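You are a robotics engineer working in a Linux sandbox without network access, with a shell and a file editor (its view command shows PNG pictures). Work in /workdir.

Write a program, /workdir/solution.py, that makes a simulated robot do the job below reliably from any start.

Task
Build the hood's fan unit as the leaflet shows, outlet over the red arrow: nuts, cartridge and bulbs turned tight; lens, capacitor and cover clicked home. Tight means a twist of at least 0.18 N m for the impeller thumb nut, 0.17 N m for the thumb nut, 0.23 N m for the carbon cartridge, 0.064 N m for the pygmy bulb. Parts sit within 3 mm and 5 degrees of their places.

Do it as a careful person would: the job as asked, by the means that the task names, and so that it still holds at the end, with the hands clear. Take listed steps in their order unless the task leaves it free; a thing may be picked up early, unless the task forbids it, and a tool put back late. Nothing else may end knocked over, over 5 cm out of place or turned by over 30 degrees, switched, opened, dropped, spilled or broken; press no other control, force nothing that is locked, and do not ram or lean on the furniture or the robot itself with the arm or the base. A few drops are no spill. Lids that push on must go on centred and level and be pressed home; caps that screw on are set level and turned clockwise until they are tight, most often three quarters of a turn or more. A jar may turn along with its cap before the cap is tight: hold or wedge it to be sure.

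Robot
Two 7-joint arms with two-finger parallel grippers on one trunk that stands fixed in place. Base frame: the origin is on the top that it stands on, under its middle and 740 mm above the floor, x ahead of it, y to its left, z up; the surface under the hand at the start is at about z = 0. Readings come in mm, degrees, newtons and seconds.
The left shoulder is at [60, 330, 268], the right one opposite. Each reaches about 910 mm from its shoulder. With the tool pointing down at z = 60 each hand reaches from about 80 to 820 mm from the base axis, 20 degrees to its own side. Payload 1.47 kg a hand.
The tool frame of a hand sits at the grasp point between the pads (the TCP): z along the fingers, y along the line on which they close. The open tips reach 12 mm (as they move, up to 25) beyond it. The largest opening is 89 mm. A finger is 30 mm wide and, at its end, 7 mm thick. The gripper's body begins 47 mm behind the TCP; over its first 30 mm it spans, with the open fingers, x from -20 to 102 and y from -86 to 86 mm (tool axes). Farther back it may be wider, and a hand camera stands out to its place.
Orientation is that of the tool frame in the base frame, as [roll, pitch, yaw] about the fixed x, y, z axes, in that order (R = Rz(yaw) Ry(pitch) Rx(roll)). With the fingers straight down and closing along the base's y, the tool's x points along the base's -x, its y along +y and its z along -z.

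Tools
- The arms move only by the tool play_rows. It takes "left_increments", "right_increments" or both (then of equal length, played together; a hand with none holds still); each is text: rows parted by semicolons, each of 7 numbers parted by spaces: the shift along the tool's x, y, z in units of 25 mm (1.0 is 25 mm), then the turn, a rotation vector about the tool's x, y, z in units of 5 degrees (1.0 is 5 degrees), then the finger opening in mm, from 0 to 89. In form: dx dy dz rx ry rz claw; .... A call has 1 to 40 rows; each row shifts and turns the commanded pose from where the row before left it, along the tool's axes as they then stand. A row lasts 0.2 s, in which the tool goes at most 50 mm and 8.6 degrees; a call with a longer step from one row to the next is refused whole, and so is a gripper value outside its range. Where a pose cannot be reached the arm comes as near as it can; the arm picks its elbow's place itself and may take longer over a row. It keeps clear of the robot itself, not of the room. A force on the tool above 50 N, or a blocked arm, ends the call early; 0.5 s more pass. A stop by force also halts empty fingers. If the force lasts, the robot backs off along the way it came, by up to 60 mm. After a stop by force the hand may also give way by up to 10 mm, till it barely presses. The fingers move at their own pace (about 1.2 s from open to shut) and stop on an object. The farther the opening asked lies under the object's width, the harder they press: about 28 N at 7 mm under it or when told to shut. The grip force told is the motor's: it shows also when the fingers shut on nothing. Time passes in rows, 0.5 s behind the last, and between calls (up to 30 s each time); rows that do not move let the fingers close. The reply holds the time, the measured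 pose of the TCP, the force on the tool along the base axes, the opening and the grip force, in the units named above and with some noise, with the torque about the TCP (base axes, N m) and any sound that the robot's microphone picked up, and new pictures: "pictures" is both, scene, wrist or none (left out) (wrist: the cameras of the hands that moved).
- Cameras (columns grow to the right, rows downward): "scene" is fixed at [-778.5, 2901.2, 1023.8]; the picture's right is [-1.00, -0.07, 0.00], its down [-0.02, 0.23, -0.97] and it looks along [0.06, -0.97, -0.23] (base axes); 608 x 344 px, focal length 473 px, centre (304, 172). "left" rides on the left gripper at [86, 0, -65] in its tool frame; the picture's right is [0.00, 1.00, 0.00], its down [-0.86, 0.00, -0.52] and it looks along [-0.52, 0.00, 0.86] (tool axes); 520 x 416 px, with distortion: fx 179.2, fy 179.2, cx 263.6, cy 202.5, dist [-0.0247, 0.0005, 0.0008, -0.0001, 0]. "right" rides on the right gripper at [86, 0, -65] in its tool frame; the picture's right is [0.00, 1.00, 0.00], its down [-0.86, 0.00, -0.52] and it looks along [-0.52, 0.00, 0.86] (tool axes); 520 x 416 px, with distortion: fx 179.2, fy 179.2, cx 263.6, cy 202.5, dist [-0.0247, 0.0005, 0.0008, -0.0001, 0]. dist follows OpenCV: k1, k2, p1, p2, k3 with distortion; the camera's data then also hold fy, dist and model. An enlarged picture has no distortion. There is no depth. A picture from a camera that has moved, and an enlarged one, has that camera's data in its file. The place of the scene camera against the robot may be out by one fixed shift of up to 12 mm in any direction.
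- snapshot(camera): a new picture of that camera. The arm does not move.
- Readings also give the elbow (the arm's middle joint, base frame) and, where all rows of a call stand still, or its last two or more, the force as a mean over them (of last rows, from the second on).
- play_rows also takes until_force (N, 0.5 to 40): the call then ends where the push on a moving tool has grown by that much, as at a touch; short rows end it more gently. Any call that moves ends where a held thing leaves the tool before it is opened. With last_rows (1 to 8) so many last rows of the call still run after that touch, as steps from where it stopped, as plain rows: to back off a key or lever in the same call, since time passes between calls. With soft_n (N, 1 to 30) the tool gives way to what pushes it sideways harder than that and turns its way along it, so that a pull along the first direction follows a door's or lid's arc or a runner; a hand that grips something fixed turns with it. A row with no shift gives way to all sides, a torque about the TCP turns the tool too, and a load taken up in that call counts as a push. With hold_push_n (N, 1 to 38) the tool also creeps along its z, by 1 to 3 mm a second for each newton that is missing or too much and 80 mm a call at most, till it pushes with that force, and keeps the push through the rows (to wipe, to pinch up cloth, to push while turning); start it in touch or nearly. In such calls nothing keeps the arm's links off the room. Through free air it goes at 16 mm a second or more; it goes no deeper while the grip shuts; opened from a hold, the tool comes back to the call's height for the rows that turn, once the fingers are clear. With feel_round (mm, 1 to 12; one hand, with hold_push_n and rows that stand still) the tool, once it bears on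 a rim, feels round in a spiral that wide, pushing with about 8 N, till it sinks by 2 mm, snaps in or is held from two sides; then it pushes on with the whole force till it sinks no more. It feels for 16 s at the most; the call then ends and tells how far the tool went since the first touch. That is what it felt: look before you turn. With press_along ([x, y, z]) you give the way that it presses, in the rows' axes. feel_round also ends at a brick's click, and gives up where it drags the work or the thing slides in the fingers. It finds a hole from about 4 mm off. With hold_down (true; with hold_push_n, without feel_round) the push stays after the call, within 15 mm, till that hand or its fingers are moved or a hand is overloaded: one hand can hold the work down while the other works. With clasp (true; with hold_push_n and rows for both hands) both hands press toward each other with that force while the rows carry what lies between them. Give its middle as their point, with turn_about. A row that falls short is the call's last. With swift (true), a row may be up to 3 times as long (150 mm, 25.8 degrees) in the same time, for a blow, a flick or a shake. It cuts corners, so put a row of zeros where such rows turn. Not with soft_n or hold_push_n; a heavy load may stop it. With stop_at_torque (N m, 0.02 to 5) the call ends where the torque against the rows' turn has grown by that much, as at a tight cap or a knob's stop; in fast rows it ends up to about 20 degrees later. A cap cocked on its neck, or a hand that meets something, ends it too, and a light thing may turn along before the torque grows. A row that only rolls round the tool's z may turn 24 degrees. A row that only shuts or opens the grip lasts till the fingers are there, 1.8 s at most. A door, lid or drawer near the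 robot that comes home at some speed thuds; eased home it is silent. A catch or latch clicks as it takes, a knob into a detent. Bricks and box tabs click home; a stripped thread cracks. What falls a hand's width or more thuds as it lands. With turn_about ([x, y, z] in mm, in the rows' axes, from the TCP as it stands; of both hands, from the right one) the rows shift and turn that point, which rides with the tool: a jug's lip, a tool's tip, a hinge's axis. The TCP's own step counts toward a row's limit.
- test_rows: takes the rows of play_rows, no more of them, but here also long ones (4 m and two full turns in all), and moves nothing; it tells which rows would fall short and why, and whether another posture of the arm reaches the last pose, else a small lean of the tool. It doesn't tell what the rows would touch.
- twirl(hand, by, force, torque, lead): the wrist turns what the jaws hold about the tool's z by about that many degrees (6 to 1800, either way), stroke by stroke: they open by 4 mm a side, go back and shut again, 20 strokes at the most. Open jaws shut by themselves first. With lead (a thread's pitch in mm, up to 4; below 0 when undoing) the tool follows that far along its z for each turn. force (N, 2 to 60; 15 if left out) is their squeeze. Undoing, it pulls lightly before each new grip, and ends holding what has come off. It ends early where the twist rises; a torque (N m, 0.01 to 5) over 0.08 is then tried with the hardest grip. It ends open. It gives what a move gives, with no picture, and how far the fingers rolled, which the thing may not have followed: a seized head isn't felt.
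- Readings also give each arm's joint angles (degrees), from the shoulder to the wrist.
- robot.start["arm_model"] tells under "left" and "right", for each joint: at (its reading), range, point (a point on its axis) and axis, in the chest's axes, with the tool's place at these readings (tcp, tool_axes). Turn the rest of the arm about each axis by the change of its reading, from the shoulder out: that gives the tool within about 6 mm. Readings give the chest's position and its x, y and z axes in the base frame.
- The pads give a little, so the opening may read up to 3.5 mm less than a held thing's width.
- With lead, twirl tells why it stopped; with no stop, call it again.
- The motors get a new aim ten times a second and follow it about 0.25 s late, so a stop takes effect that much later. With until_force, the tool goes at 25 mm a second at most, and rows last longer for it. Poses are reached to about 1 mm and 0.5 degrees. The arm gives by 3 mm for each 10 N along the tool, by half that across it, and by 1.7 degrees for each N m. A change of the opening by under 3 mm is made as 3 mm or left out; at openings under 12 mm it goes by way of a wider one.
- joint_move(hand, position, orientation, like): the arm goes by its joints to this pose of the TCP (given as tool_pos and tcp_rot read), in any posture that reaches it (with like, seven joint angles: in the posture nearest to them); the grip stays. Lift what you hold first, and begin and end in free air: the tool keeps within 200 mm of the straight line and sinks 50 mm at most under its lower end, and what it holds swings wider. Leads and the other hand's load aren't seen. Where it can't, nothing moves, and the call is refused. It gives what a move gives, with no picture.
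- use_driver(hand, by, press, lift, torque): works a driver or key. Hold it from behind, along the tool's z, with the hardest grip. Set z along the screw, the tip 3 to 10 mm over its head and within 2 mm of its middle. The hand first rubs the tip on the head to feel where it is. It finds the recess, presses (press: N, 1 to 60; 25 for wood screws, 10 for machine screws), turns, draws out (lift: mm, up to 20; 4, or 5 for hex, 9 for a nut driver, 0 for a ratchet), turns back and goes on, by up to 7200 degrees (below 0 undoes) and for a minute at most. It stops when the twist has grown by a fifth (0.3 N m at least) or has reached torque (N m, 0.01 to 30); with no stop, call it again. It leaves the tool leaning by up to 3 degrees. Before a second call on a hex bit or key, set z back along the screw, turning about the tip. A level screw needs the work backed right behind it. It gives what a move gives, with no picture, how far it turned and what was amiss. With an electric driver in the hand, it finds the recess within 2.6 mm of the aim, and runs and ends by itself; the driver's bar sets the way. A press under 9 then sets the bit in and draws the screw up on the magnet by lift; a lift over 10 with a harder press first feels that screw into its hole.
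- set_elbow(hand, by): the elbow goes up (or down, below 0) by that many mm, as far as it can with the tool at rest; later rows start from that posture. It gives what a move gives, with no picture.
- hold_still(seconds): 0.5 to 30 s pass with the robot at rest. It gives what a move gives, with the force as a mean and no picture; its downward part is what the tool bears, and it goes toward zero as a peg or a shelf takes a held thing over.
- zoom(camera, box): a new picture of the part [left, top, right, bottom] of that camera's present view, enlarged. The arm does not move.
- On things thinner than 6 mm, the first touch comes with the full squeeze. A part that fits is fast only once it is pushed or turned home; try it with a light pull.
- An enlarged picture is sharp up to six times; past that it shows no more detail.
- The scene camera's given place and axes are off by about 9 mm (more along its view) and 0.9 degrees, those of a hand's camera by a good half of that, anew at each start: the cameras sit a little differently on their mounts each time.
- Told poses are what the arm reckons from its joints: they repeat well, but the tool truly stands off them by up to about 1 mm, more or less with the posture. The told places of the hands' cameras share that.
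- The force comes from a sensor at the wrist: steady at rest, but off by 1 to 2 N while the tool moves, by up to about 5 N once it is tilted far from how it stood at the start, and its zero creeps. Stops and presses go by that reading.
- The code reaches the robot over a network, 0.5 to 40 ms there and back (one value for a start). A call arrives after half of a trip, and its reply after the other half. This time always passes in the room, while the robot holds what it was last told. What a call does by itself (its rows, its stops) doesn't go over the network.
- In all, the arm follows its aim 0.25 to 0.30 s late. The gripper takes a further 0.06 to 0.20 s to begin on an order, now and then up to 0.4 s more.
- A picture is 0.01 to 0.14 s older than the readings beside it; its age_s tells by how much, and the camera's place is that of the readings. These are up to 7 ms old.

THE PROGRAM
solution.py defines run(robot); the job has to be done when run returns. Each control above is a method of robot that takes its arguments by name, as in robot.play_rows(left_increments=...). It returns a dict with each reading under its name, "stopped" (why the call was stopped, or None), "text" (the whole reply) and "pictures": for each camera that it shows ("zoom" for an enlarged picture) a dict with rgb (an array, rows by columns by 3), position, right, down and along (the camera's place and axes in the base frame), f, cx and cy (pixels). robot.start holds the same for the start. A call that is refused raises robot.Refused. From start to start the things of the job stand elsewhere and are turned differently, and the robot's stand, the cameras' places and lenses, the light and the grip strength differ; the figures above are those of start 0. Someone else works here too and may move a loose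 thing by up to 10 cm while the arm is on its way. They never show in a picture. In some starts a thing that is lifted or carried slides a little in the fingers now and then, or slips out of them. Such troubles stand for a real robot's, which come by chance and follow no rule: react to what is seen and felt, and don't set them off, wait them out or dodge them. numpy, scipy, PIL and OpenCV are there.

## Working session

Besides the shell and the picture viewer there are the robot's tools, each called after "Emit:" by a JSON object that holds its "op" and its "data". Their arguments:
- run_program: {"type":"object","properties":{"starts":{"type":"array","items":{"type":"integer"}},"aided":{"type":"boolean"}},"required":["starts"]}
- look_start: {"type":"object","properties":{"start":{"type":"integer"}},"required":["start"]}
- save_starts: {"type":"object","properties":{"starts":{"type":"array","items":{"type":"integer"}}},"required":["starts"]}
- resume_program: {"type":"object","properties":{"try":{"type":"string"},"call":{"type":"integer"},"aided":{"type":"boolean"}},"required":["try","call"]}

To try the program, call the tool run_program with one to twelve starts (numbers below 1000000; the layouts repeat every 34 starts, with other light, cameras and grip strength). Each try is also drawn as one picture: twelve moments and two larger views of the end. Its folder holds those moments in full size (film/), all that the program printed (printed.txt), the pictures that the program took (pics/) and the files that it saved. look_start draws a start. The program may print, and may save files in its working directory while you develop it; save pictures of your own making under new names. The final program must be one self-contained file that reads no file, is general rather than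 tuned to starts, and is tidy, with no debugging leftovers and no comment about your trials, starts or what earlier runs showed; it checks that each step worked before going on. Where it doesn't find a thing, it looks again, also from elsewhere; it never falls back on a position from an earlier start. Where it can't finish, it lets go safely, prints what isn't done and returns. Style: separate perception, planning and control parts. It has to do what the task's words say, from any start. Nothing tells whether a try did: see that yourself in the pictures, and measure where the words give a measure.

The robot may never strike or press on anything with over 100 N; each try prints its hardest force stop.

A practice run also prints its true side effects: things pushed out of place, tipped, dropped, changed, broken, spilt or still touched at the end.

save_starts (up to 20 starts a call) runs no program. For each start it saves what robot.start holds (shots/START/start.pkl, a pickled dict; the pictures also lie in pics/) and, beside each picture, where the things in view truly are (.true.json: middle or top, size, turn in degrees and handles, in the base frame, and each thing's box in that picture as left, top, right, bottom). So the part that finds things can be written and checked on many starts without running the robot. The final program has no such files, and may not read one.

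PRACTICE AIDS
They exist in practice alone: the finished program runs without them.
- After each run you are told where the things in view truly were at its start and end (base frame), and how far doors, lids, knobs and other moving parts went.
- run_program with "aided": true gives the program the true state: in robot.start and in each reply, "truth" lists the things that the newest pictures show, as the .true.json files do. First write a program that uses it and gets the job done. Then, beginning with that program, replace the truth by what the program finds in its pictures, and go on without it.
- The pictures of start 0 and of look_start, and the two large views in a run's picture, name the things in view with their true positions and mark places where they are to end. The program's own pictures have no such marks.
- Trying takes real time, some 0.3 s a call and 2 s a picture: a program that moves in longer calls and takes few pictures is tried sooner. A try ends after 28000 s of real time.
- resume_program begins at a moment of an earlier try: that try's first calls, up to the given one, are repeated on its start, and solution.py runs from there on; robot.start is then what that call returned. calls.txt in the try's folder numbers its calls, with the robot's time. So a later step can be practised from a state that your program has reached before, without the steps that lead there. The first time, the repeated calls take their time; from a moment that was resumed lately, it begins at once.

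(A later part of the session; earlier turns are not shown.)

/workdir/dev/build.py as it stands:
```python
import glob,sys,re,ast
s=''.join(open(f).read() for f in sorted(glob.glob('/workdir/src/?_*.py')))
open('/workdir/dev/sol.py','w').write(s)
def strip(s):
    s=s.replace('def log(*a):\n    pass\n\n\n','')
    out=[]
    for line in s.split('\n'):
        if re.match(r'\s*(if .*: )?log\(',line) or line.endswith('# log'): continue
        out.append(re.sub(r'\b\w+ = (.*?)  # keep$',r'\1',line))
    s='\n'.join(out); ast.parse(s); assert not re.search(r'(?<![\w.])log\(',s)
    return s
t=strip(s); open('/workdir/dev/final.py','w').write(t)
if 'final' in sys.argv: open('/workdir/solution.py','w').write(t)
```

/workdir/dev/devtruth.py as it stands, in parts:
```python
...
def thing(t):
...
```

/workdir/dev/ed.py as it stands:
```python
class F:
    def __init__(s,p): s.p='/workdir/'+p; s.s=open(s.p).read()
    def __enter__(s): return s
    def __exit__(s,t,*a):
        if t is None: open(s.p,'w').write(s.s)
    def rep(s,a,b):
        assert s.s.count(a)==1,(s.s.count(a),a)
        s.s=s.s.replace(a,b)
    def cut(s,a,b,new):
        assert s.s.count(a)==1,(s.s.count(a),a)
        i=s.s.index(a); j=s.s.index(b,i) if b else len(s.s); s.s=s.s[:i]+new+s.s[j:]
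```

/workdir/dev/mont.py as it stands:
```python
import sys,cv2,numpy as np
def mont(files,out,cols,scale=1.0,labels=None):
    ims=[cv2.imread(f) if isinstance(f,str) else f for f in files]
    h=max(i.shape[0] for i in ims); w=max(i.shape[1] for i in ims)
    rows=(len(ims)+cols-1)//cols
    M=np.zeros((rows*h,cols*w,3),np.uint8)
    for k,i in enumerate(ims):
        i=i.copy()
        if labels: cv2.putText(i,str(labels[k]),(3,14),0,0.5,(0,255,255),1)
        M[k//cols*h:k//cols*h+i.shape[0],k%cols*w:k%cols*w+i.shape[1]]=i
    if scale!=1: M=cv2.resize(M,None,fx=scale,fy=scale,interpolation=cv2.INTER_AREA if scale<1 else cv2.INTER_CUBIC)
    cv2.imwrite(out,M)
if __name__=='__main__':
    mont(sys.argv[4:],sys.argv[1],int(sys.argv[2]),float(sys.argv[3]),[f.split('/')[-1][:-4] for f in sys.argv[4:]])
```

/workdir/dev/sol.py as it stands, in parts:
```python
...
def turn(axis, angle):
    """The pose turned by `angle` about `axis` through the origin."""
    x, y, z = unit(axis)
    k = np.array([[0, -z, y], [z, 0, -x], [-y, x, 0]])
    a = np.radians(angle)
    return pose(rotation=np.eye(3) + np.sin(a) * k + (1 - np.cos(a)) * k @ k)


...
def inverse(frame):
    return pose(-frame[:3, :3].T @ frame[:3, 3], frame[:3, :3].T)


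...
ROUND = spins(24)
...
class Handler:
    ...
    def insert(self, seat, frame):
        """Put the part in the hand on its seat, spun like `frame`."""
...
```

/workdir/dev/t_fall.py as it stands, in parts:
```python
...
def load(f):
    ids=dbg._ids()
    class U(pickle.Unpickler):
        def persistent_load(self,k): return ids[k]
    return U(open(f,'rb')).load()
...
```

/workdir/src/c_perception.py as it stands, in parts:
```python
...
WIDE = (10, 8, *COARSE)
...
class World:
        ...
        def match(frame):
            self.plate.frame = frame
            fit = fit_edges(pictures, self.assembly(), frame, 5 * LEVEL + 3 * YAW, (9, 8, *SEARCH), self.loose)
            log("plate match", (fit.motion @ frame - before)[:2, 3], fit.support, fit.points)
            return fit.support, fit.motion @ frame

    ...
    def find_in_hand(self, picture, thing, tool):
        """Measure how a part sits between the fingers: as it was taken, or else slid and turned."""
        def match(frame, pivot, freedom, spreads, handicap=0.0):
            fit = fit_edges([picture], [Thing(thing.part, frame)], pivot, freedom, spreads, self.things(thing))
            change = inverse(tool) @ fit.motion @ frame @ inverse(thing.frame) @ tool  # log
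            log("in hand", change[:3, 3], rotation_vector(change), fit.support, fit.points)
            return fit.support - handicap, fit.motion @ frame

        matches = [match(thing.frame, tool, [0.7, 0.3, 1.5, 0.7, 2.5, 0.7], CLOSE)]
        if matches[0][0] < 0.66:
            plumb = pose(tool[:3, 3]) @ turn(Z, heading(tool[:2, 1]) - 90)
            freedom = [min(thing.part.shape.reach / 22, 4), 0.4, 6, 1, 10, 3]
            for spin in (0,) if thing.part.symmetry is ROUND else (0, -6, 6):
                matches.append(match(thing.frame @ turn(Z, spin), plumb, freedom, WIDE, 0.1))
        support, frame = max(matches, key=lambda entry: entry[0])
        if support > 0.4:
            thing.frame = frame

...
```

Emit:
{"op": "run_program", "data": {"starts": [306,281,282,283,284,285,289,290,292,293]}}

```text
start 306: the program ran to its end; ended at 1597 s after 1058 calls; force stops 0; side effects: none; picture: runs/048_start306/film.png
truly, at the start (base frame, mm): fan plate middle [321.0, 269.0, 60.0], turned 1.0 degrees; rubber grommet middle [244.0, 531.0, 5.0], turned 72.0 degrees; rubber grommet middle [222.0, 667.0, 5.0], turned -94.0 degrees; rubber grommet middle [376.0, 815.0, 5.0], turned -57.0 degrees; fan motor middle [322.0, 507.0, 30.0], turned 9.0 degrees; impeller middle [127.0, 575.0, 18.0], turned -86.0 degrees; fan housing middle [524.0, 665.0, 45.0], turned -110.0 degrees; fan guard middle [304.0, 10.0, 11.0], turned -90.0 degrees; impeller thumb nut middle [258.0, 585.0, 14.0], turned -91.0 degrees; thumb nut middle [61.0, 82.0, 9.0], turned -131.0 degrees; thumb nut middle [272.0, -199.0, 9.0], turned 161.0 degrees; carbon cartridge middle [467.0, 43.0, 20.0], turned -88.0 degrees; pygmy bulb middle [538.0, 344.0, 33.0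], turned -100.0 degrees; pygmy bulb middle [427.0, 454.0, 13.0], turned 0.0 degrees; lamp lens middle [483.0, -139.0, 25.0], turned -114.0 degrees; capacitor middle [629.0, 2.0, 12.0], turned 85.0 degrees
truly, at the end (base frame, mm): fan plate middle [329.0, 253.0, 60.0], turned -3.0 degrees; rubber grommet middle [287.0, 320.0, 17.0], turned -1.0 degrees; rubber grommet middle [253.0, 267.0, 17.0], turned 171.0 degrees; rubber grommet middle [315.0, 264.0, 17.0], turned 93.0 degrees; fan motor middle [286.0, 293.0, 51.0], turned -4.0 degrees; impeller middle [285.0, 284.0, 78.0], turned 169.0 degrees; fan housing middle [286.0, 291.0, 57.0], turned -3.0 degrees; fan guard middle [285.0, 285.0, 113.0], turned 177.0 degrees; impeller thumb nut middle [285.0, 283.0, 82.0], turned 100.0 degrees; thumb nut middle [196.0, 288.0, 115.0], turned 52.0 degrees; thumb nut middle [374.0, 279.0, 115.0], turned 56.0 degrees; carbon cartridge middle [285.0, 285.0, 126.0], turned -94.0 degrees; pygmy bulb middle [440.0, 241.0, 51.0], turned -48.0 degrees; pygmy bulb middle [444.0, 311.0, 51.0], turned -107.0 degrees; lamp lens middle [442.0, 276.0, 50.0], turned 177.0 degrees; capacitor middle [354.0, 162.0, 38.0], turned -46.0 degrees
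368 guard: the guard slipped out
446 thumb nut 1: the thumb nut slipped out
1048 The fan unit is built.

start 281: the program ran to its end; ended at 1281 s after 857 calls; force stops 0; side effects: none; picture: runs/048_start281/film.png
truly, at the start (base frame, mm): fan plate middle [344.0, -110.0, 60.0], turned -90.0 degrees; rubber grommet middle [159.0, -19.0, 5.0], turned 99.0 degrees; rubber grommet middle [166.0, -154.0, 5.0], turned -11.0 degrees; fan motor middle [262.0, 126.0, 30.0], turned -117.0 degrees; impeller middle [236.0, 355.0, 18.0], turned -3.0 degrees; fan housing middle [469.0, 198.0, 45.0], turned -89.0 degrees; fan guard middle [282.0, -389.0, 11.0], turned -86.0 degrees; impeller thumb nut middle [158.0, 180.0, 14.0], turned -9.0 degrees; thumb nut middle [102.0, -212.0, 9.0], turned -62.0 degrees; thumb nut middle [256.0, -611.0, 9.0], turned -130.0 degrees; carbon cartridge middle [467.0, -347.0, 20.0], turned -89.0 degrees; pygmy bulb middle [464.0, 381.0, 13.0], turned -25.0 degrees; pygmy bulb middle [620.0, 136.0, 13.0], turned -7.0 degrees; lamp lens middle [503.0, -476.0, 25.0], turned -95.0 degrees; capacitor middle [512.0, -243.0, 12.0], turned 7.0 degrees; terminal cover middle [520.0, -179.0, 11.0], turned -29.0 degrees
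truly, at the end (base frame, mm): fan plate middle [344.0, -110.0, 60.0], turned -90.0 degrees; rubber grommet middle [408.0, -64.0, 17.0], turned -174.0 degrees; rubber grommet middle [354.0, -33.0, 17.0], turned -41.0 degrees; fan motor middle [367.0, -57.0, 51.0], turned 29.0 degrees; impeller middle [372.0, -65.0, 78.0], turned -72.0 degrees; fan housing middle [378.0, -66.0, 57.0], turned -90.0 degrees; fan guard middle [373.0, -65.0, 113.0], turned 90.0 degrees; impeller thumb nut middle [372.0, -65.0, 82.0], turned 159.0 degrees; thumb nut middle [372.0, 24.0, 115.0], turned 143.0 degrees; thumb nut middle [372.0, -154.0, 115.0], turned 38.0 degrees; carbon cartridge middle [373.0, -65.0, 126.0], turned 179.0 degrees; pygmy bulb middle [407.0, -222.0, 51.0], turned 15.0 degrees; pygmy bulb middle [337.0, -222.0, 51.0], turned 134.0 degrees; lamp lens middle [372.0, -222.0, 50.0], turned 90.0 degrees; capacitor middle [254.0, -140.0, 38.0], turned -154.0 degrees; terminal cover middle [254.0, -20.0, 23.0], turned 91.0 degrees
168 motor: the motor isn't where it was
848 The fan unit is built.

start 282: the program ran to its end; ended at 1427 s after 911 calls; force stops 0; side effects: none; picture: runs/048_start282/film.png
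truly, at the start (base frame, mm): fan plate middle [301.0, 19.0, 60.0], turned -95.0 degrees; rubber grommet middle [247.0, 335.0, 5.0], turned 12.0 degrees; rubber grommet middle [103.0, 424.0, 5.0], turned -173.0 degrees; rubber grommet middle [171.0, 296.0, 5.0], turned 31.0 degrees; fan motor middle [347.0, 257.0, 30.0], turned -68.0 degrees; impeller middle [321.0, 471.0, 18.0], turned -100.0 degrees; fan housing middle [573.0, 380.0, 45.0], turned -118.0 degrees; fan guard middle [302.0, -296.0, 11.0], turned -98.0 degrees; impeller thumb nut middle [79.0, 206.0, 14.0], turned -47.0 degrees; thumb nut middle [116.0, -207.0, 9.0], turned -94.0 degrees; thumb nut middle [256.0, -470.0, 9.0], turned -116.0 degrees; carbon cartridge middle [482.0, -252.0, 20.0], turned -94.0 degrees; pygmy bulb middle [492.0, 191.0, 13.0], turned 97.0 degrees; pygmy bulb middle [560.0, 46.0, 13.0], turned -72.0 degrees; lamp lens middle [604.0, -400.0, 25.0], turned -62.0 degrees; capacitor middle [466.0, -355.0, 12.0], turned 0.0 degrees
truly, at the end (base frame, mm): fan plate middle [301.0, 19.0, 60.0], turned -95.0 degrees; rubber grommet middle [317.0, 94.0, 17.0], turned 170.0 degrees; rubber grommet middle [311.0, 31.0, 17.0], turned -112.0 degrees; rubber grommet middle [369.0, 58.0, 17.0], turned 63.0 degrees; fan motor middle [329.0, 69.0, 51.0], turned 24.0 degrees; impeller middle [333.0, 61.0, 78.0], turned -42.0 degrees; fan housing middle [340.0, 60.0, 57.0], turned -95.0 degrees; fan guard middle [333.0, 61.0, 113.0], turned 85.0 degrees; impeller thumb nut middle [333.0, 61.0, 82.0], turned 21.0 degrees; thumb nut middle [340.0, 150.0, 115.0], turned -140.0 degrees; thumb nut middle [325.0, -28.0, 115.0], turned 100.0 degrees; carbon cartridge middle [333.0, 61.0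, 126.0], turned -5.0 degrees; pygmy bulb middle [354.0, -98.0, 51.0], turned 68.0 degrees; pygmy bulb middle [284.0, -92.0, 51.0], turned 141.0 degrees; lamp lens middle [319.0, -95.0, 50.0], turned 85.0 degrees; capacitor middle [208.0, -3.0, 38.0], turned 149.0 degrees
95 grommet 1: the grommet isn't where it was
908 The fan unit is built.

start 283: the program ran to its end; ended at 1267 s after 807 calls; force stops 0; side effects: none; picture: runs/048_start283/film.png
truly, at the start (base frame, mm): fan plate middle [323.0, -228.0, 60.0], turned -95.0 degrees; rubber grommet middle [185.0, -27.0, 5.0], turned 140.0 degrees; rubber grommet middle [125.0, -171.0, 5.0], turned 25.0 degrees; rubber grommet middle [287.0, 164.0, 5.0], turned 7.0 degrees; fan motor middle [289.0, 49.0, 30.0], turned -91.0 degrees; impeller middle [377.0, 182.0, 18.0], turned -88.0 degrees; fan housing middle [556.0, 134.0, 45.0], turned -97.0 degrees; fan guard middle [142.0, -556.0, 11.0], turned -52.0 degrees; impeller thumb nut middle [513.0, 275.0, 14.0], turned 58.0 degrees; thumb nut middle [497.0, -695.0, 9.0], turned 90.0 degrees; thumb nut middle [425.0, -714.0, 9.0], turned -73.0 degrees; carbon cartridge middle [410.0, -481.0, 20.0], turned 179.0 degrees; pygmy bulb middle [420.0, 28.0, 13.0], turned 104.0 degrees; pygmy bulb middle [523.0, -207.0, 13.0], turned -69.0 degrees; lamp lens middle [380.0, -616.0, 25.0], turned 90.0 degrees; capacitor middle [546.0, -526.0, 12.0], turned 11.0 degrees
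truly, at the end (base frame, mm): fan plate middle [323.0, -228.0, 60.0], turned -95.0 degrees; rubber grommet middle [334.0, -216.0, 17.0], turned -76.0 degrees; fan motor middle [364.0, -186.0, 51.0], turned -95.0 degrees; impeller middle [355.0, -185.0, 78.0], turned 82.0 degrees; fan housing middle [361.0, -187.0, 57.0], turned -94.0 degrees; fan guard middle [356.0, -186.0, 113.0], turned -95.0 degrees; impeller thumb nut middle [355.0, -185.0, 82.0], turned -141.0 degrees; thumb nut middle [362.0, -97.0, 115.0], turned -177.0 degrees; thumb nut middle [348.0, -274.0, 115.0], turned 105.0 degrees; carbon cartridge middle [356.0, -186.0, 126.0], turned 175.0 degrees; pygmy bulb middle [307.0, -339.0, 51.0], turned 127.0 degrees; pygmy bulb middle [377.0, -345.0, 51.0], turned 67.0 degrees; lamp lens middle [342.0, -342.0, 50.0], turned 85.0 degrees; capacitor middle [231.0, -251.0, 38.0], turned 129.0 degrees; terminal cover middle [241.0, -131.0, 23.0], turned -95.0 degrees
801 The fan unit is built.

start 284: the program ran to its end; ended at 1284 s after 857 calls; force stops 0; side effects: none; picture: runs/048_start284/film.png
truly, at the start (base frame, mm): fan plate middle [252.0, -198.0, 60.0], turned -91.0 degrees; rubber grommet middle [243.0, 38.0, 5.0], turned -95.0 degrees; impeller middle [4.0, 176.0, 18.0], turned 134.0 degrees; fan housing middle [379.0, 238.0, 45.0], turned 173.0 degrees; fan guard middle [109.0, -528.0, 11.0], turned 22.0 degrees; thumb nut middle [540.0, -639.0, 9.0], turned -33.0 degrees; thumb nut middle [304.0, -481.0, 9.0], turned -79.0 degrees; carbon cartridge middle [493.0, -526.0, 20.0], turned 80.0 degrees; pygmy bulb middle [423.0, 73.0, 13.0], turned 80.0 degrees; pygmy bulb middle [437.0, -136.0, 33.0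], turned -86.0 degrees; lamp lens middle [325.0, -645.0, 25.0], turned 157.0 degrees; capacitor middle [439.0, -231.0, 12.0], turned -75.0 degrees; terminal cover middle [362.0, 82.0, 11.0], turned -175.0 degrees; leaflet middle [573.0, -230.0, 133.0], turned -90.0 degrees; bulb holder middle [435.0, -108.0, 10.0], turned -86.0 degrees
truly, at the end (base frame, mm): fan plate middle [253.0, -198.0, 60.0], turned -91.0 degrees; rubber grommet middle [318.0, -154.0, 17.0], turned 57.0 degrees; fan housing middle [288.0, -154.0, 57.0], turned -91.0 degrees; fan guard middle [283.0, -154.0, 113.0], turned 89.0 degrees; thumb nut middle [280.0, -243.0, 115.0], turned -121.0 degrees; thumb nut middle [283.0, -65.0, 115.0], turned 101.0 degrees; carbon cartridge middle [283.0, -154.0, 126.0], turned -2.0 degrees; pygmy bulb middle [313.0, -311.0, 51.0], turned 169.0 degrees; pygmy bulb middle [243.0, -310.0, 51.0], turned 14.0 degrees; lamp lens middle [278.0, -311.0, 50.0], turned -91.0 degrees; capacitor middle [162.0, -226.0, 38.0], turned 118.0 degrees; terminal cover middle [164.0, -106.0, 23.0], turned 89.0 degrees
849 The fan unit is built.

start 285: the program ran to its end; ended at 1261 s after 827 calls; force stops 0; side effects: none; picture: runs/048_start285/film.png
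truly, at the start (base frame, mm): fan plate middle [350.0, -15.0, 60.0], turned -86.0 degrees; rubber grommet middle [156.0, 223.0, 5.0], turned 106.0 degrees; fan motor middle [286.0, 230.0, 30.0], turned -73.0 degrees; impeller middle [308.0, 430.0, 18.0], turned -3.0 degrees; fan housing middle [472.0, 269.0, 45.0], turned -91.0 degrees; fan guard middle [304.0, -290.0, 11.0], turned -90.0 degrees; impeller thumb nut middle [29.0, 103.0, 14.0], turned 90.0 degrees; thumb nut middle [162.0, -198.0, 9.0], turned 139.0 degrees; thumb nut middle [82.0, -175.0, 9.0], turned 88.0 degrees; carbon cartridge middle [471.0, -259.0, 20.0], turned -90.0 degrees; pygmy bulb middle [538.0, 94.0, 33.0], turned -95.0 degrees; pygmy bulb middle [533.0, 38.0, 33.0], turned -95.0 degrees; lamp lens middle [382.0, -458.0, 25.0], turned 68.0 degrees; capacitor middle [512.0, -447.0, 12.0], turned 97.0 degrees; terminal cover middle [536.0, -106.0, 11.0], turned -87.0 degrees; bulb holder middle [535.0, 66.0, 10.0], turned -95.0 degrees
truly, at the end (base frame, mm): fan plate middle [348.0, -13.0, 60.0], turned -85.0 degrees; rubber grommet middle [408.0, 38.0, 17.0], turned -98.0 degrees; fan motor middle [381.0, 35.0, 51.0], turned -86.0 degrees; impeller middle [372.0, 34.0, 78.0], turned -6.0 degrees; fan housing middle [379.0, 34.0, 57.0], turned -85.0 degrees; fan guard middle [373.0, 34.0, 113.0], turned 95.0 degrees; thumb nut middle [364.0, 123.0, 115.0], turned 17.0 degrees; thumb nut middle [380.0, -54.0, 115.0], turned -7.0 degrees; carbon cartridge middle [373.0, 34.0, 126.0], turned -175.0 degrees; pygmy bulb middle [421.0, -119.0, 51.0], turned 110.0 degrees; pygmy bulb middle [351.0, -125.0, 51.0], turned -25.0 degrees; lamp lens middle [386.0, -122.0, 50.0], turned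 95.0 degrees; capacitor middle [261.0, -51.0, 38.0], turned 137.0 degrees; terminal cover middle [251.0, 69.0, 23.0], turned -85.0 degrees
426 thumb nut 1: the thumb nut isn't home
823 The fan unit is built.

start 289: the program ran to its end; ended at 1502 s after 942 calls; force stops 0; side effects: none; picture: runs/048_start289/film.png
truly, at the start (base frame, mm): fan plate middle [316.0, 191.0, 60.0], turned -93.0 degrees; rubber grommet middle [220.0, 408.0, 5.0], turned -82.0 degrees; rubber grommet middle [108.0, 209.0, 5.0], turned -81.0 degrees; rubber grommet middle [245.0, 513.0, 5.0], turned -16.0 degrees; fan motor middle [135.0, 447.0, 30.0], turned 81.0 degrees; impeller middle [237.0, 669.0, 18.0], turned 120.0 degrees; fan housing middle [499.0, 498.0, 45.0], turned -88.0 degrees; fan guard middle [185.0, -72.0, 11.0], turned -175.0 degrees; impeller thumb nut middle [460.0, 635.0, 14.0], turned 175.0 degrees; thumb nut middle [181.0, -220.0, 9.0], turned -166.0 degrees; thumb nut middle [413.0, -160.0, 9.0], turned -27.0 degrees; carbon cartridge middle [387.0, -55.0, 20.0], turned -87.0 degrees; pygmy bulb middle [524.0, 357.0, 13.0], turned -25.0 degrees; pygmy bulb middle [357.0, 399.0, 13.0], turned -4.0 degrees; lamp lens middle [624.0, -231.0, 25.0], turned -57.0 degrees; capacitor middle [520.0, 24.0, 12.0], turned -42.0 degrees
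truly, at the end (base frame, mm): fan plate middle [317.0, 191.0, 60.0], turned -92.0 degrees; rubber grommet middle [383.0, 234.0, 17.0], turned -122.0 degrees; rubber grommet middle [330.0, 267.0, 17.0], turned -161.0 degrees; rubber grommet middle [327.0, 205.0, 17.0], turned 97.0 degrees; fan motor middle [342.0, 243.0, 51.0], turned 26.0 degrees; impeller middle [346.0, 234.0, 78.0], turned -22.0 degrees; fan housing middle [353.0, 234.0, 57.0], turned -92.0 degrees; fan guard middle [347.0, 234.0, 113.0], turned -92.0 degrees; impeller thumb nut middle [346.0, 235.0, 82.0], turned -21.0 degrees; thumb nut middle [343.0, 146.0, 115.0], turned 45.0 degrees; thumb nut middle [350.0, 324.0, 115.0], turned 173.0 degrees; carbon cartridge middle [347.0, 234.0, 126.0], turned -3.0 degrees; pygmy bulb middle [375.0, 77.0, 51.0], turned 173.0 degrees; pygmy bulb middle [305.0, 80.0, 51.0], turned 136.0 degrees; lamp lens middle [340.0, 78.0, 50.0], turned 88.0 degrees; capacitor middle [225.0, 165.0, 38.0], turned -149.0 degrees
748 capacitor: the right arm did not get through: stopped in row 5 (right hand): the held thing left the tool; the commanded pose is n
854 lens: the right arm did not get through: stopped in row 5 (right hand): the held thing left the tool; the commanded pose is now th
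938 The fan unit is built.

start 290: the program ran to its end; ended at 1242 s after 799 calls; force stops 0; side effects: none; picture: runs/048_start290/film.png
truly, at the start (base frame, mm): fan plate middle [236.0, 31.0, 60.0], turned 179.0 degrees; rubber grommet middle [404.0, 465.0, 5.0], turned 0.0 degrees; rubber grommet middle [299.0, -134.0, 5.0], turned -47.0 degrees; fan motor middle [323.0, 215.0, 30.0], turned -90.0 degrees; impeller middle [295.0, 396.0, 18.0], turned -157.0 degrees; fan housing middle [474.0, 275.0, 45.0], turned -90.0 degrees; fan guard middle [288.0, -282.0, 11.0], turned -92.0 degrees; thumb nut middle [445.0, -364.0, 9.0], turned -102.0 degrees; carbon cartridge middle [559.0, -345.0, 20.0], turned -35.0 degrees; pygmy bulb middle [508.0, -105.0, 13.0], turned -80.0 degrees; pygmy bulb middle [427.0, -253.0, 13.0], turned -152.0 degrees; lamp lens middle [109.0, -495.0, 25.0], turned -52.0 degrees; capacitor middle [537.0, -466.0, 12.0], turned 167.0 degrees; terminal cover middle [454.0, -21.0, 11.0], turned -37.0 degrees; leaflet middle [673.0, -30.0, 133.0], turned -90.0 degrees; bulb holder middle [521.0, 80.0, 10.0], turned -90.0 degrees
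truly, at the end (base frame, mm): fan plate middle [235.0, 31.0, 60.0], turned 179.0 degrees; rubber grommet middle [249.0, 21.0, 17.0], turned 56.0 degrees; rubber grommet middle [279.0, -34.0, 17.0], turned 87.0 degrees; fan motor middle [279.0, -7.0, 51.0], turned 177.0 degrees; impeller middle [280.0, 2.0, 78.0], turned -76.0 degrees; fan housing middle [279.0, -4.0, 57.0], turned 179.0 degrees; fan guard middle [280.0, 1.0, 113.0], turned 178.0 degrees; thumb nut middle [191.0, 4.0, 115.0], turned -154.0 degrees; carbon cartridge middle [280.0, 1.0, 126.0], turned -91.0 degrees; pygmy bulb middle [124.0, 41.0, 51.0], turned -107.0 degrees; pygmy bulb middle [122.0, -29.0, 51.0], turned 104.0 degrees; lamp lens middle [123.0, 6.0, 50.0], turned -1.0 degrees; capacitor middle [208.0, 122.0, 38.0], turned 90.0 degrees; terminal cover middle [328.0, 119.0, 23.0], turned -1.0 degrees
796 The fan unit is built.

start 292: the program ran to its end; ended at 1568 s after 1013 calls; force stops 0; side effects: none; picture: runs/048_start292/film.png
truly, at the start (base frame, mm): fan plate middle [337.0, 192.0, 60.0], turned -89.0 degrees; rubber grommet middle [221.0, 380.0, 5.0], turned -1.0 degrees; rubber grommet middle [150.0, 112.0, 5.0], turned -71.0 degrees; rubber grommet middle [141.0, 246.0, 5.0], turned -18.0 degrees; fan motor middle [134.0, 481.0, 30.0], turned 82.0 degrees; impeller middle [238.0, 641.0, 18.0], turned -130.0 degrees; fan housing middle [560.0, 540.0, 45.0], turned -23.0 degrees; fan guard middle [273.0, -85.0, 11.0], turned -87.0 degrees; impeller thumb nut middle [386.0, 639.0, 14.0], turned 48.0 degrees; carbon cartridge middle [478.0, -49.0, 20.0], turned -98.0 degrees; pygmy bulb middle [509.0, 350.0, 33.0], turned -72.0 degrees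; pygmy bulb middle [509.0, 186.0, 13.0], turned 118.0 degrees; lamp lens middle [405.0, -264.0, 25.0], turned -122.0 degrees; capacitor middle [615.0, -106.0, 12.0], turned 89.0 degrees; terminal cover middle [370.0, 438.0, 11.0], turned -7.0 degrees; leaflet middle [673.0, 170.0, 133.0], turned -90.0 degrees
truly, at the end (base frame, mm): fan plate middle [337.0, 191.0, 60.0], turned -89.0 degrees; rubber grommet middle [401.0, 238.0, 17.0], turned -96.0 degrees; rubber grommet middle [347.0, 205.0, 17.0], turned -100.0 degrees; rubber grommet middle [345.0, 268.0, 17.0], turned -123.0 degrees; fan motor middle [374.0, 237.0, 51.0], turned -89.0 degrees; impeller middle [366.0, 237.0, 78.0], turned -166.0 degrees; fan housing middle [371.0, 237.0, 57.0], turned -89.0 degrees; fan guard middle [365.0, 236.0, 113.0], turned 92.0 degrees; impeller thumb nut middle [365.0, 237.0, 82.0], turned 67.0 degrees; thumb nut middle [366.0, 148.0, 115.0], turned 103.0 degrees; carbon cartridge middle [365.0, 236.0, 126.0], turned 1.0 degrees; pygmy bulb middle [402.0, 81.0, 51.0], turned 105.0 degrees; pygmy bulb middle [333.0, 79.0, 51.0], turned 138.0 degrees; lamp lens middle [367.0, 80.0, 50.0], turned 91.0 degrees; capacitor middle [248.0, 159.0, 38.0], turned 133.0 degrees; terminal cover middle [245.0, 279.0, 23.0], turned 92.0 degrees
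329 housing: the housing doesn't go in
432 thumb nut 1: the left arm did not get through: stopped in row 15 (left hand): the held thing left the tool; the commanded pose is 
869 capacitor: the right arm did not get through: stopped in row 13 (right hand): the held thing left the tool; the commanded pose is 
1007 The fan unit is built.

start 293: the program ran to its end; ended at 1470 s after 980 calls; force stops 0; side effects: none; picture: runs/048_start293/film.png
truly, at the start (base frame, mm): fan plate middle [294.0, 340.0, 60.0], turned -90.0 degrees; rubber grommet middle [84.0, 634.0, 5.0], turned -169.0 degrees; rubber grommet middle [115.0, 208.0, 5.0], turned 89.0 degrees; rubber grommet middle [168.0, 563.0, 5.0], turned -115.0 degrees; fan motor middle [268.0, 585.0, 30.0], turned 10.0 degrees; impeller middle [284.0, 710.0, 18.0], turned 77.0 degrees; fan housing middle [496.0, 706.0, 45.0], turned 154.0 degrees; fan guard middle [242.0, 64.0, 11.0], turned -91.0 degrees; impeller thumb nut middle [18.0, 636.0, 14.0], turned 72.0 degrees; thumb nut middle [99.0, 140.0, 9.0], turned -113.0 degrees; carbon cartridge middle [416.0, 77.0, 20.0], turned -88.0 degrees; pygmy bulb middle [463.0, 543.0, 33.0], turned -88.0 degrees; pygmy bulb middle [476.0, 210.0, 13.0], turned 24.0 degrees; lamp lens middle [503.0, -94.0, 25.0], turned 9.0 degrees; capacitor middle [388.0, 529.0, 12.0], turned -114.0 degrees; terminal cover middle [483.0, 314.0, 11.0], turned -82.0 degrees
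truly, at the end (base frame, mm): fan plate middle [293.0, 340.0, 60.0], turned -90.0 degrees; rubber grommet middle [303.0, 354.0, 17.0], turned -80.0 degrees; rubber grommet middle [304.0, 417.0, 17.0], turned 20.0 degrees; rubber grommet middle [357.0, 386.0, 17.0], turned 171.0 degrees; fan motor middle [317.0, 393.0, 51.0], turned 29.0 degrees; impeller middle [321.0, 385.0, 78.0], turned -15.0 degrees; fan housing middle [328.0, 385.0, 57.0], turned -90.0 degrees; fan guard middle [321.0, 385.0, 113.0], turned 90.0 degrees; impeller thumb nut middle [321.0, 385.0, 82.0], turned -112.0 degrees; thumb nut middle [322.0, 296.0, 115.0], turned 77.0 degrees; carbon cartridge middle [321.0, 385.0, 126.0], turned 0.0 degrees; pygmy bulb middle [357.0, 229.0, 51.0], turned 135.0 degrees; pygmy bulb middle [287.0, 228.0, 51.0], turned 160.0 degrees; lamp lens middle [322.0, 228.0, 50.0], turned -90.0 degrees; capacitor middle [204.0, 310.0, 38.0], turned -60.0 degrees; terminal cover middle [203.0, 430.0, 23.0], turned 90.0 degrees
181 motor: the motor isn't where it was
771 capacitor: the capacitor slipped out
825 capacitor: the capacitor slipped out
966 The fan unit is built.
```

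```bash
cd /workdir; ls runs/048_start285 | grep -v "^f_c\|^state\|^exam\|^fall"; grep -n -B22 -A22 '!!!! thumb' runs/048_start285/log.txt | cut -d- -f2- | cut -c1-130; echo; grep -B32 -A3 '!!!! housing' runs/048_start292/log.txt | cut -c1-140;  grep -A3 slid runs/048_start306/log.txt | cut -c1-150
```

```text
calls.txt
film
film.png
log.txt
pics
printed.txt
solution.py
[405 612] turned 4.6 True 0.19 [ 0.8 -0.5 -0.5]
[406 614] turned 4.5 True 0.15 [-0.5  0.1 -0.3]
[407 615] turned 4.5 True 0.1 [ 1.  -0.1 -0.7]
[408 616] turned 5.0 True 0.05 [-2.3  0.9 -0.5]
[409 617] turned 4.7 True 0.07 [-0.5  3.5  0.2]
[410 618] turned 4.7 True 0.03 [-2.6  3.4 -0.7]
[411 620] turned 4.3 True 0.27 [-1.2  2.6 -0.6]
[413 621] measured 0.981 108
[416 627] stroke [-4.39  2.75 -0.21] 24.8 -0.01
[417 628] turned 4.553 True 0.15 [-2.8 -0.1  0.4]
[418 629] turned 4.453 True 0.11 [-2.4 -1.  -0.8]
[419 630] turned 4.853 True 0.09 [-2.7 -1.1 -0.6]
[420 632] turned 4.653 True 0.02 [-2.6 -1.5 -0.5]
[421 634] turned 4.852 True 0.06 [ 1.3 -0.8 -1. ]
[422 635] turned 4.452 True 0.23 [ 3.2  1.1 -3.6]
[426 638] on guide 0 [-0.08  0.04 -0.7 ] [0. 0. 0.] 0.12 108
[426 638] on guide 4 [ 0.24 -0.07  4.14] [-0.  0.  0.] 0.056 108
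[426 638] on guide 8 [-0.26 -0.05  9.26] [ 0. -0. -0.] 0.139 108
[426 638] on guide 12 [ 0.01 -0.   13.52] [-0. -0. -0.] 0.176 108
[426 638] on guide 16 [-0.05  0.02 15.15] [ 0. -0. -0.] 0.194 108
[426 638] on guide 3 [-5.26  2.43 -0.65] [-0.06 -0.02  0.  ] 0.954 109
[426 638] fitted thumb nut 1 True True [-5.26  2.43 -0.65]
212:[426 638] !!!! thumb nut 1: the thumb nut isn't home
[431 645] no glide True
[439 657] no glide True
[446 665] plate match [-2.46  1.75] 0.932 3320
[452 677] on guide 0 [-0.25  0.77  0.08] [ 0. -0. -0.] 0.899 218
[452 677] fitted thumb nut 1 True True [-0.25  0.77  0.08]
[452 677] #### SAVED before thumb nut 2 real 970 cpu 57 mem 372
[452 677] == thumb nut 2 left 0 0.058 0.002 True
[455 685] confirm thumb nut [ 0.63 -0.05] 0.954 109 0.022
[459 690] confirm thumb nut [-0.26  0.22] 0.982 109 0.007
[461 694] gripped [-0.19 -0.35  0.61] 24.3 25 21.8 [ 0.3 -0.5 -0.2]
[462 694] confirm thumb nut [-0.99  0.15] 0.943 70 0.018
[466 700] in hand [-0.9  -0.01 -0.69] [-0.07 -0.1  -0.01] 0.944 71
[467 700] plate [0.3  0.82 0.24] [-0.    0.   -0.21] 0.9 1604
[469 703] pushed 3 [-0.45 -0.35 13.56] [-0.4  0.3 -0.3]
[470 706] STOPPED stopped in row 3 (left hand): it sank and bears again, or is held from two sides; the commanded pose is now the 
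[471 707] pushed 8 [-1.05  0.65  6.16] [ 0.4 -0.3  0. ]
[471 707] sweep left -150.0 150.0 1.936
[472 710] turned 174.7 False 0.0 [ 2.5 -1.3 -1.3]
[474 711] measured 0.991 109
[477 717] stroke [-0.6   0.22  6.18] 24.3 0.0
[478 720] turned 300.316 False 0.0 [ 0.2 -1.8  1.8]
[480 721] measured 1.0 109

[279 403] turned 4.6 True 0.18 [-0.3  1.4  0. ]
[280 404] turned 4.5 True 0.21 [-0.2  0.9 -0.5]
[281 405] turned 4.3 True 0.25 [-0.4  1.   0.1]
[282 406] turned 4.4 True 0.26 [-0.5  0.7 -0.1]
[286 409] on guide 0 [-0.14  0.18 -0.84] [-0.  0.  0.] 0.914 93
[286 409] fitted impeller nut True True [-0.14  0.18 -0.84]
[286 409] #### SAVED before housing real 534 cpu 45 mem 364
[286 409] == housing left 1 0.004 3.899 True
[289 412] confirm housing [-0.24  0.1 ] 0.935 859 0.186
[292 416] confirm housing [ 0.23 -0.03] 0.894 823 0.16
[294 420] gripped [-0.26 -0.64  0.62] 4.0 4.5 26.2 [-0.1  1.3 -0.4]
[295 420] confirm housing [ 0.54 -0.65] 0.78 558 0.107
[300 427] in hand [ 0.13 -0.41 -1.54] [ 0.5  -0.05  0.02] 0.385 572
[300 427] in hand [-1.85 -0.56 -0.45] [0.5  2.58 0.21] 0.358 603
[300 427] in hand [ 2.97  3.77 -0.55] [-0.66  6.02 -0.09] 0.424 623
[300 427] in hand [-15.82  -3.93   7.74] [-0.89  1.16 -4.27] 0.258 658
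[301 427] plate [-0.16  0.15 -0.34] [-0.   -0.   -0.05] 0.632 1068
[304 432] pushed 3 [ -0.08   0.28 105.93] [ 0.2  1.  -2.1]
[309 446] in hand [0.28 0.07 0.08] [ 0.59 -0.63 -0.06] 0.349 584
[309 446] in hand [ 1.94 -0.54  5.53] [ 0.12  5.42 -0.39] 0.455 671
[309 446] in hand [4.33 3.09 1.55] [ 3.07  3.32 -0.27] 0.347 694
[309 446] in hand [ 0.41 -4.26  0.8 ] [ 2.06 -2.41  0.55] 0.357 670
[310 446] plate [0.35 0.14 0.07] [0.   0.   0.03] 0.868 1014
[313 451] pushed 3 [  0.91   0.32 101.96] [ 1.1  1.3 -2.1]
[314 454] pushed 8 [ 3.01  0.92 86.16] [ 0.9  0.6 -3.1]
[319 468] in hand [0.23 0.02 0.46] [ 0.82 -0.13  0.22] 0.336 593
[319 468] in hand [ 1.03 -0.37  7.37] [ 0.04  7.53 -0.45] 0.693 698
[319 468] in hand [2.6  2.8  3.76] [ 2.55  4.4  -0.38] 0.425 713
[319 468] in hand [ 1.76 -4.26  2.95] [1.79 1.84 0.7 ] 0.383 695
[320 468] plate [-0.29 -0.24  0.04] [-0.   -0.   -0.01] 0.944 815
[326 475] pushed 3 [ -0.5    3.55 103.68] [ 1.1  1.4 -2.6]
[327 478] pushed 8 [ 1.1   4.05 85.08] [ 3.3  2.4 -1.3]
[329 490] !!!! housing: the housing doesn't go in
[334 497] in hand [ 0.08 -0.88 -1.49] [ 0.49  1.39 -0.13] 0.301 645
[334 497] in hand [-3.67 -0.99  1.95] [ 0.98 11.15  0.3 ] 0.96 694
[334 497] in hand [-2.93  2.57 -0.52] [3.08 9.4  0.6 ] 0.454 751
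[100 122] slid [  8.76 -18.44  -0.54] [ 13.   -22.52] [-5.8 11.8  1.3] 42.8
[101 124] slid [ 12.36 -24.44  -0.44] [ 13.   -22.52] [-4.3  7.7 -1.8] 43.2
[108 133] no glide True
[116 150] no glide True
[123 157] plate match [-4.84 10.25] 0.981 3125
```

```bash
cd /workdir && python - <<'E'
import sys
sys.path.insert(0,'dev')
from ed import F
with F('src/c_perception.py') as f:
    f.rep('''            for spin in (0,) if thing.part.symmetry is ROUND else (0, -6, 6):
                matches.append(match(thing.frame @ turn(Z, spin), plumb, freedom, WIDE, 0.1))
''','''            tipped = [plumb @ turn(Y, pitch) @ inverse(plumb) @ thing.frame for pitch in (0, -8, 8)]
            spun = [thing.frame @ turn(Z, spin) for spin in (-6, 6) if thing.part.symmetry is not ROUND]
            for frame in tipped + spun:
                matches.append(match(frame, plumb, freedom, WIDE, 0.1))
                if matches[-1][0] > 0.7:
                    break
''')
E
python dev/build.py; python - <<'E'
import json,glob,os,numpy as np
run='/workdir/runs/047_start275'
ns=sorted(int(os.path.basename(f).split('_')[0]) for f in glob.glob(run+'/pics/*_zoom.json'))
ts=[(int(l.split()[0]),float(l.split()[1])) for l in open(run+'/calls.txt') if l.split()[-1]=='zoom']
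for n,t in zip(ns,ts):
    if t[1]>1080:
        d=json.load(open(run+'/pics/%03d_zoom.json'%n))
        if d['position'][2]<260: print(n,t,np.round(d['position']),end=' | ')
E
```

```text
773 (719, 1081.8) [609. 382. 211.] | 776 (722, 1098.9) [477. 312. 199.] | 779 (725, 1103.2) [477. 311. 141.] | 783 (728, 1107.2) [476. 311. 114.] | 787 (732, 1117.5) [370. -38. 154.] | 796 (741, 1134.4) [375. -99. 223.] | 799 (744, 1138.9) [377. -99. 159.] | 802 (747, 1142.5) [377. -99. 137.] | 806 (751, 1150.7) [258. 386. 174.] | 807 (752, 1150.8) [258. 386. 174.] | 829 (773, 1182.8) [180. 424. 209.] | 832 (776, 1191.6) [331. 211. 241.] | 835 (779, 1200.6) [430. 161. 177.] | 838 (782, 1204.8) [430. 162. 127.] | 841 (785, 1208.5) [430. 162.  93.] | 845 (789, 1217.0) [426. -44. 133.] | 858 (801, 1231.5) [ 344. -125.  220.] | 860 (803, 1235.0) [ 344. -125.  157.] | 863 (806, 1238.3) [ 343. -125.  135.] | 867 (810, 1245.7) [288. 143. 101.] | 868 (811, 1245.7) [288. 143. 101.] | 889 (831, 1281.2) [339. 238. 222.] | 892 (834, 1285.1) [ 574. -259.  256.] | 900 (841, 1322.8) [577. -81. 226.] | 902 (843, 1325.8) [578. -82. 177.] | 905 (846, 1329.7) [579. -81. 141.] | 909 (850, 1338.5) [453. 662. 119.] | 922 (863, 1357.6) [381. 572. 233.] | 926 (867, 1366.5) [540. 180. 141.] | 927 (868, 1366.6) [540. 180. 141.] | 964 (904, 1428.1) [446. 109. 250.] | 973 (912, 1441.1) [444. 249. 250.] | 
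```

```bash
cd /workdir && python - <<'E'
import json,glob,os,numpy as np,subprocess
run='/workdir/runs/047_start275'
ns=sorted(int(os.path.basename(f).split('_')[0]) for f in glob.glob(run+'/pics/*_zoom.json'))
ts=[(int(l.split()[0]),float(l.split()[1])) for l in open(run+'/calls.txt') if l.split()[-1]=='zoom']
L=[]
for n,t in zip(ns,ts):
    if 640<t[0]<730:
        d=json.load(open(run+'/pics/%03d_zoom.json'%n))
        if d['position'][2]<260: print(n,t,np.round(d['position']),end=' | '); L.append(n)
subprocess.run(['python','dev/mont.py','v/a.png','4','0.55']+[run+'/pics/%03d_zoom.png'%n for n in L[-12:]])
E
```

```text
693 (641, 971.4) [362. 106. 143.] | 699 (647, 981.3) [363. 106. 142.] | 713 (660, 996.1) [450. 102. 202.] | 716 (663, 999.1) [526. 153. 130.] | 718 (665, 1002.7) [526. 153.  68.] | 739 (686, 1030.4) [476. 312. 199.] | 742 (689, 1034.8) [476. 311. 142.] | 767 (713, 1074.5) [468. 381. 211.] | 770 (716, 1078.6) [639. 311. 210.] | 773 (719, 1081.8) [609. 382. 211.] | 776 (722, 1098.9) [477. 312. 199.] | 779 (725, 1103.2) [477. 311. 141.] | 783 (728, 1107.2) [476. 311. 114.] | 
```

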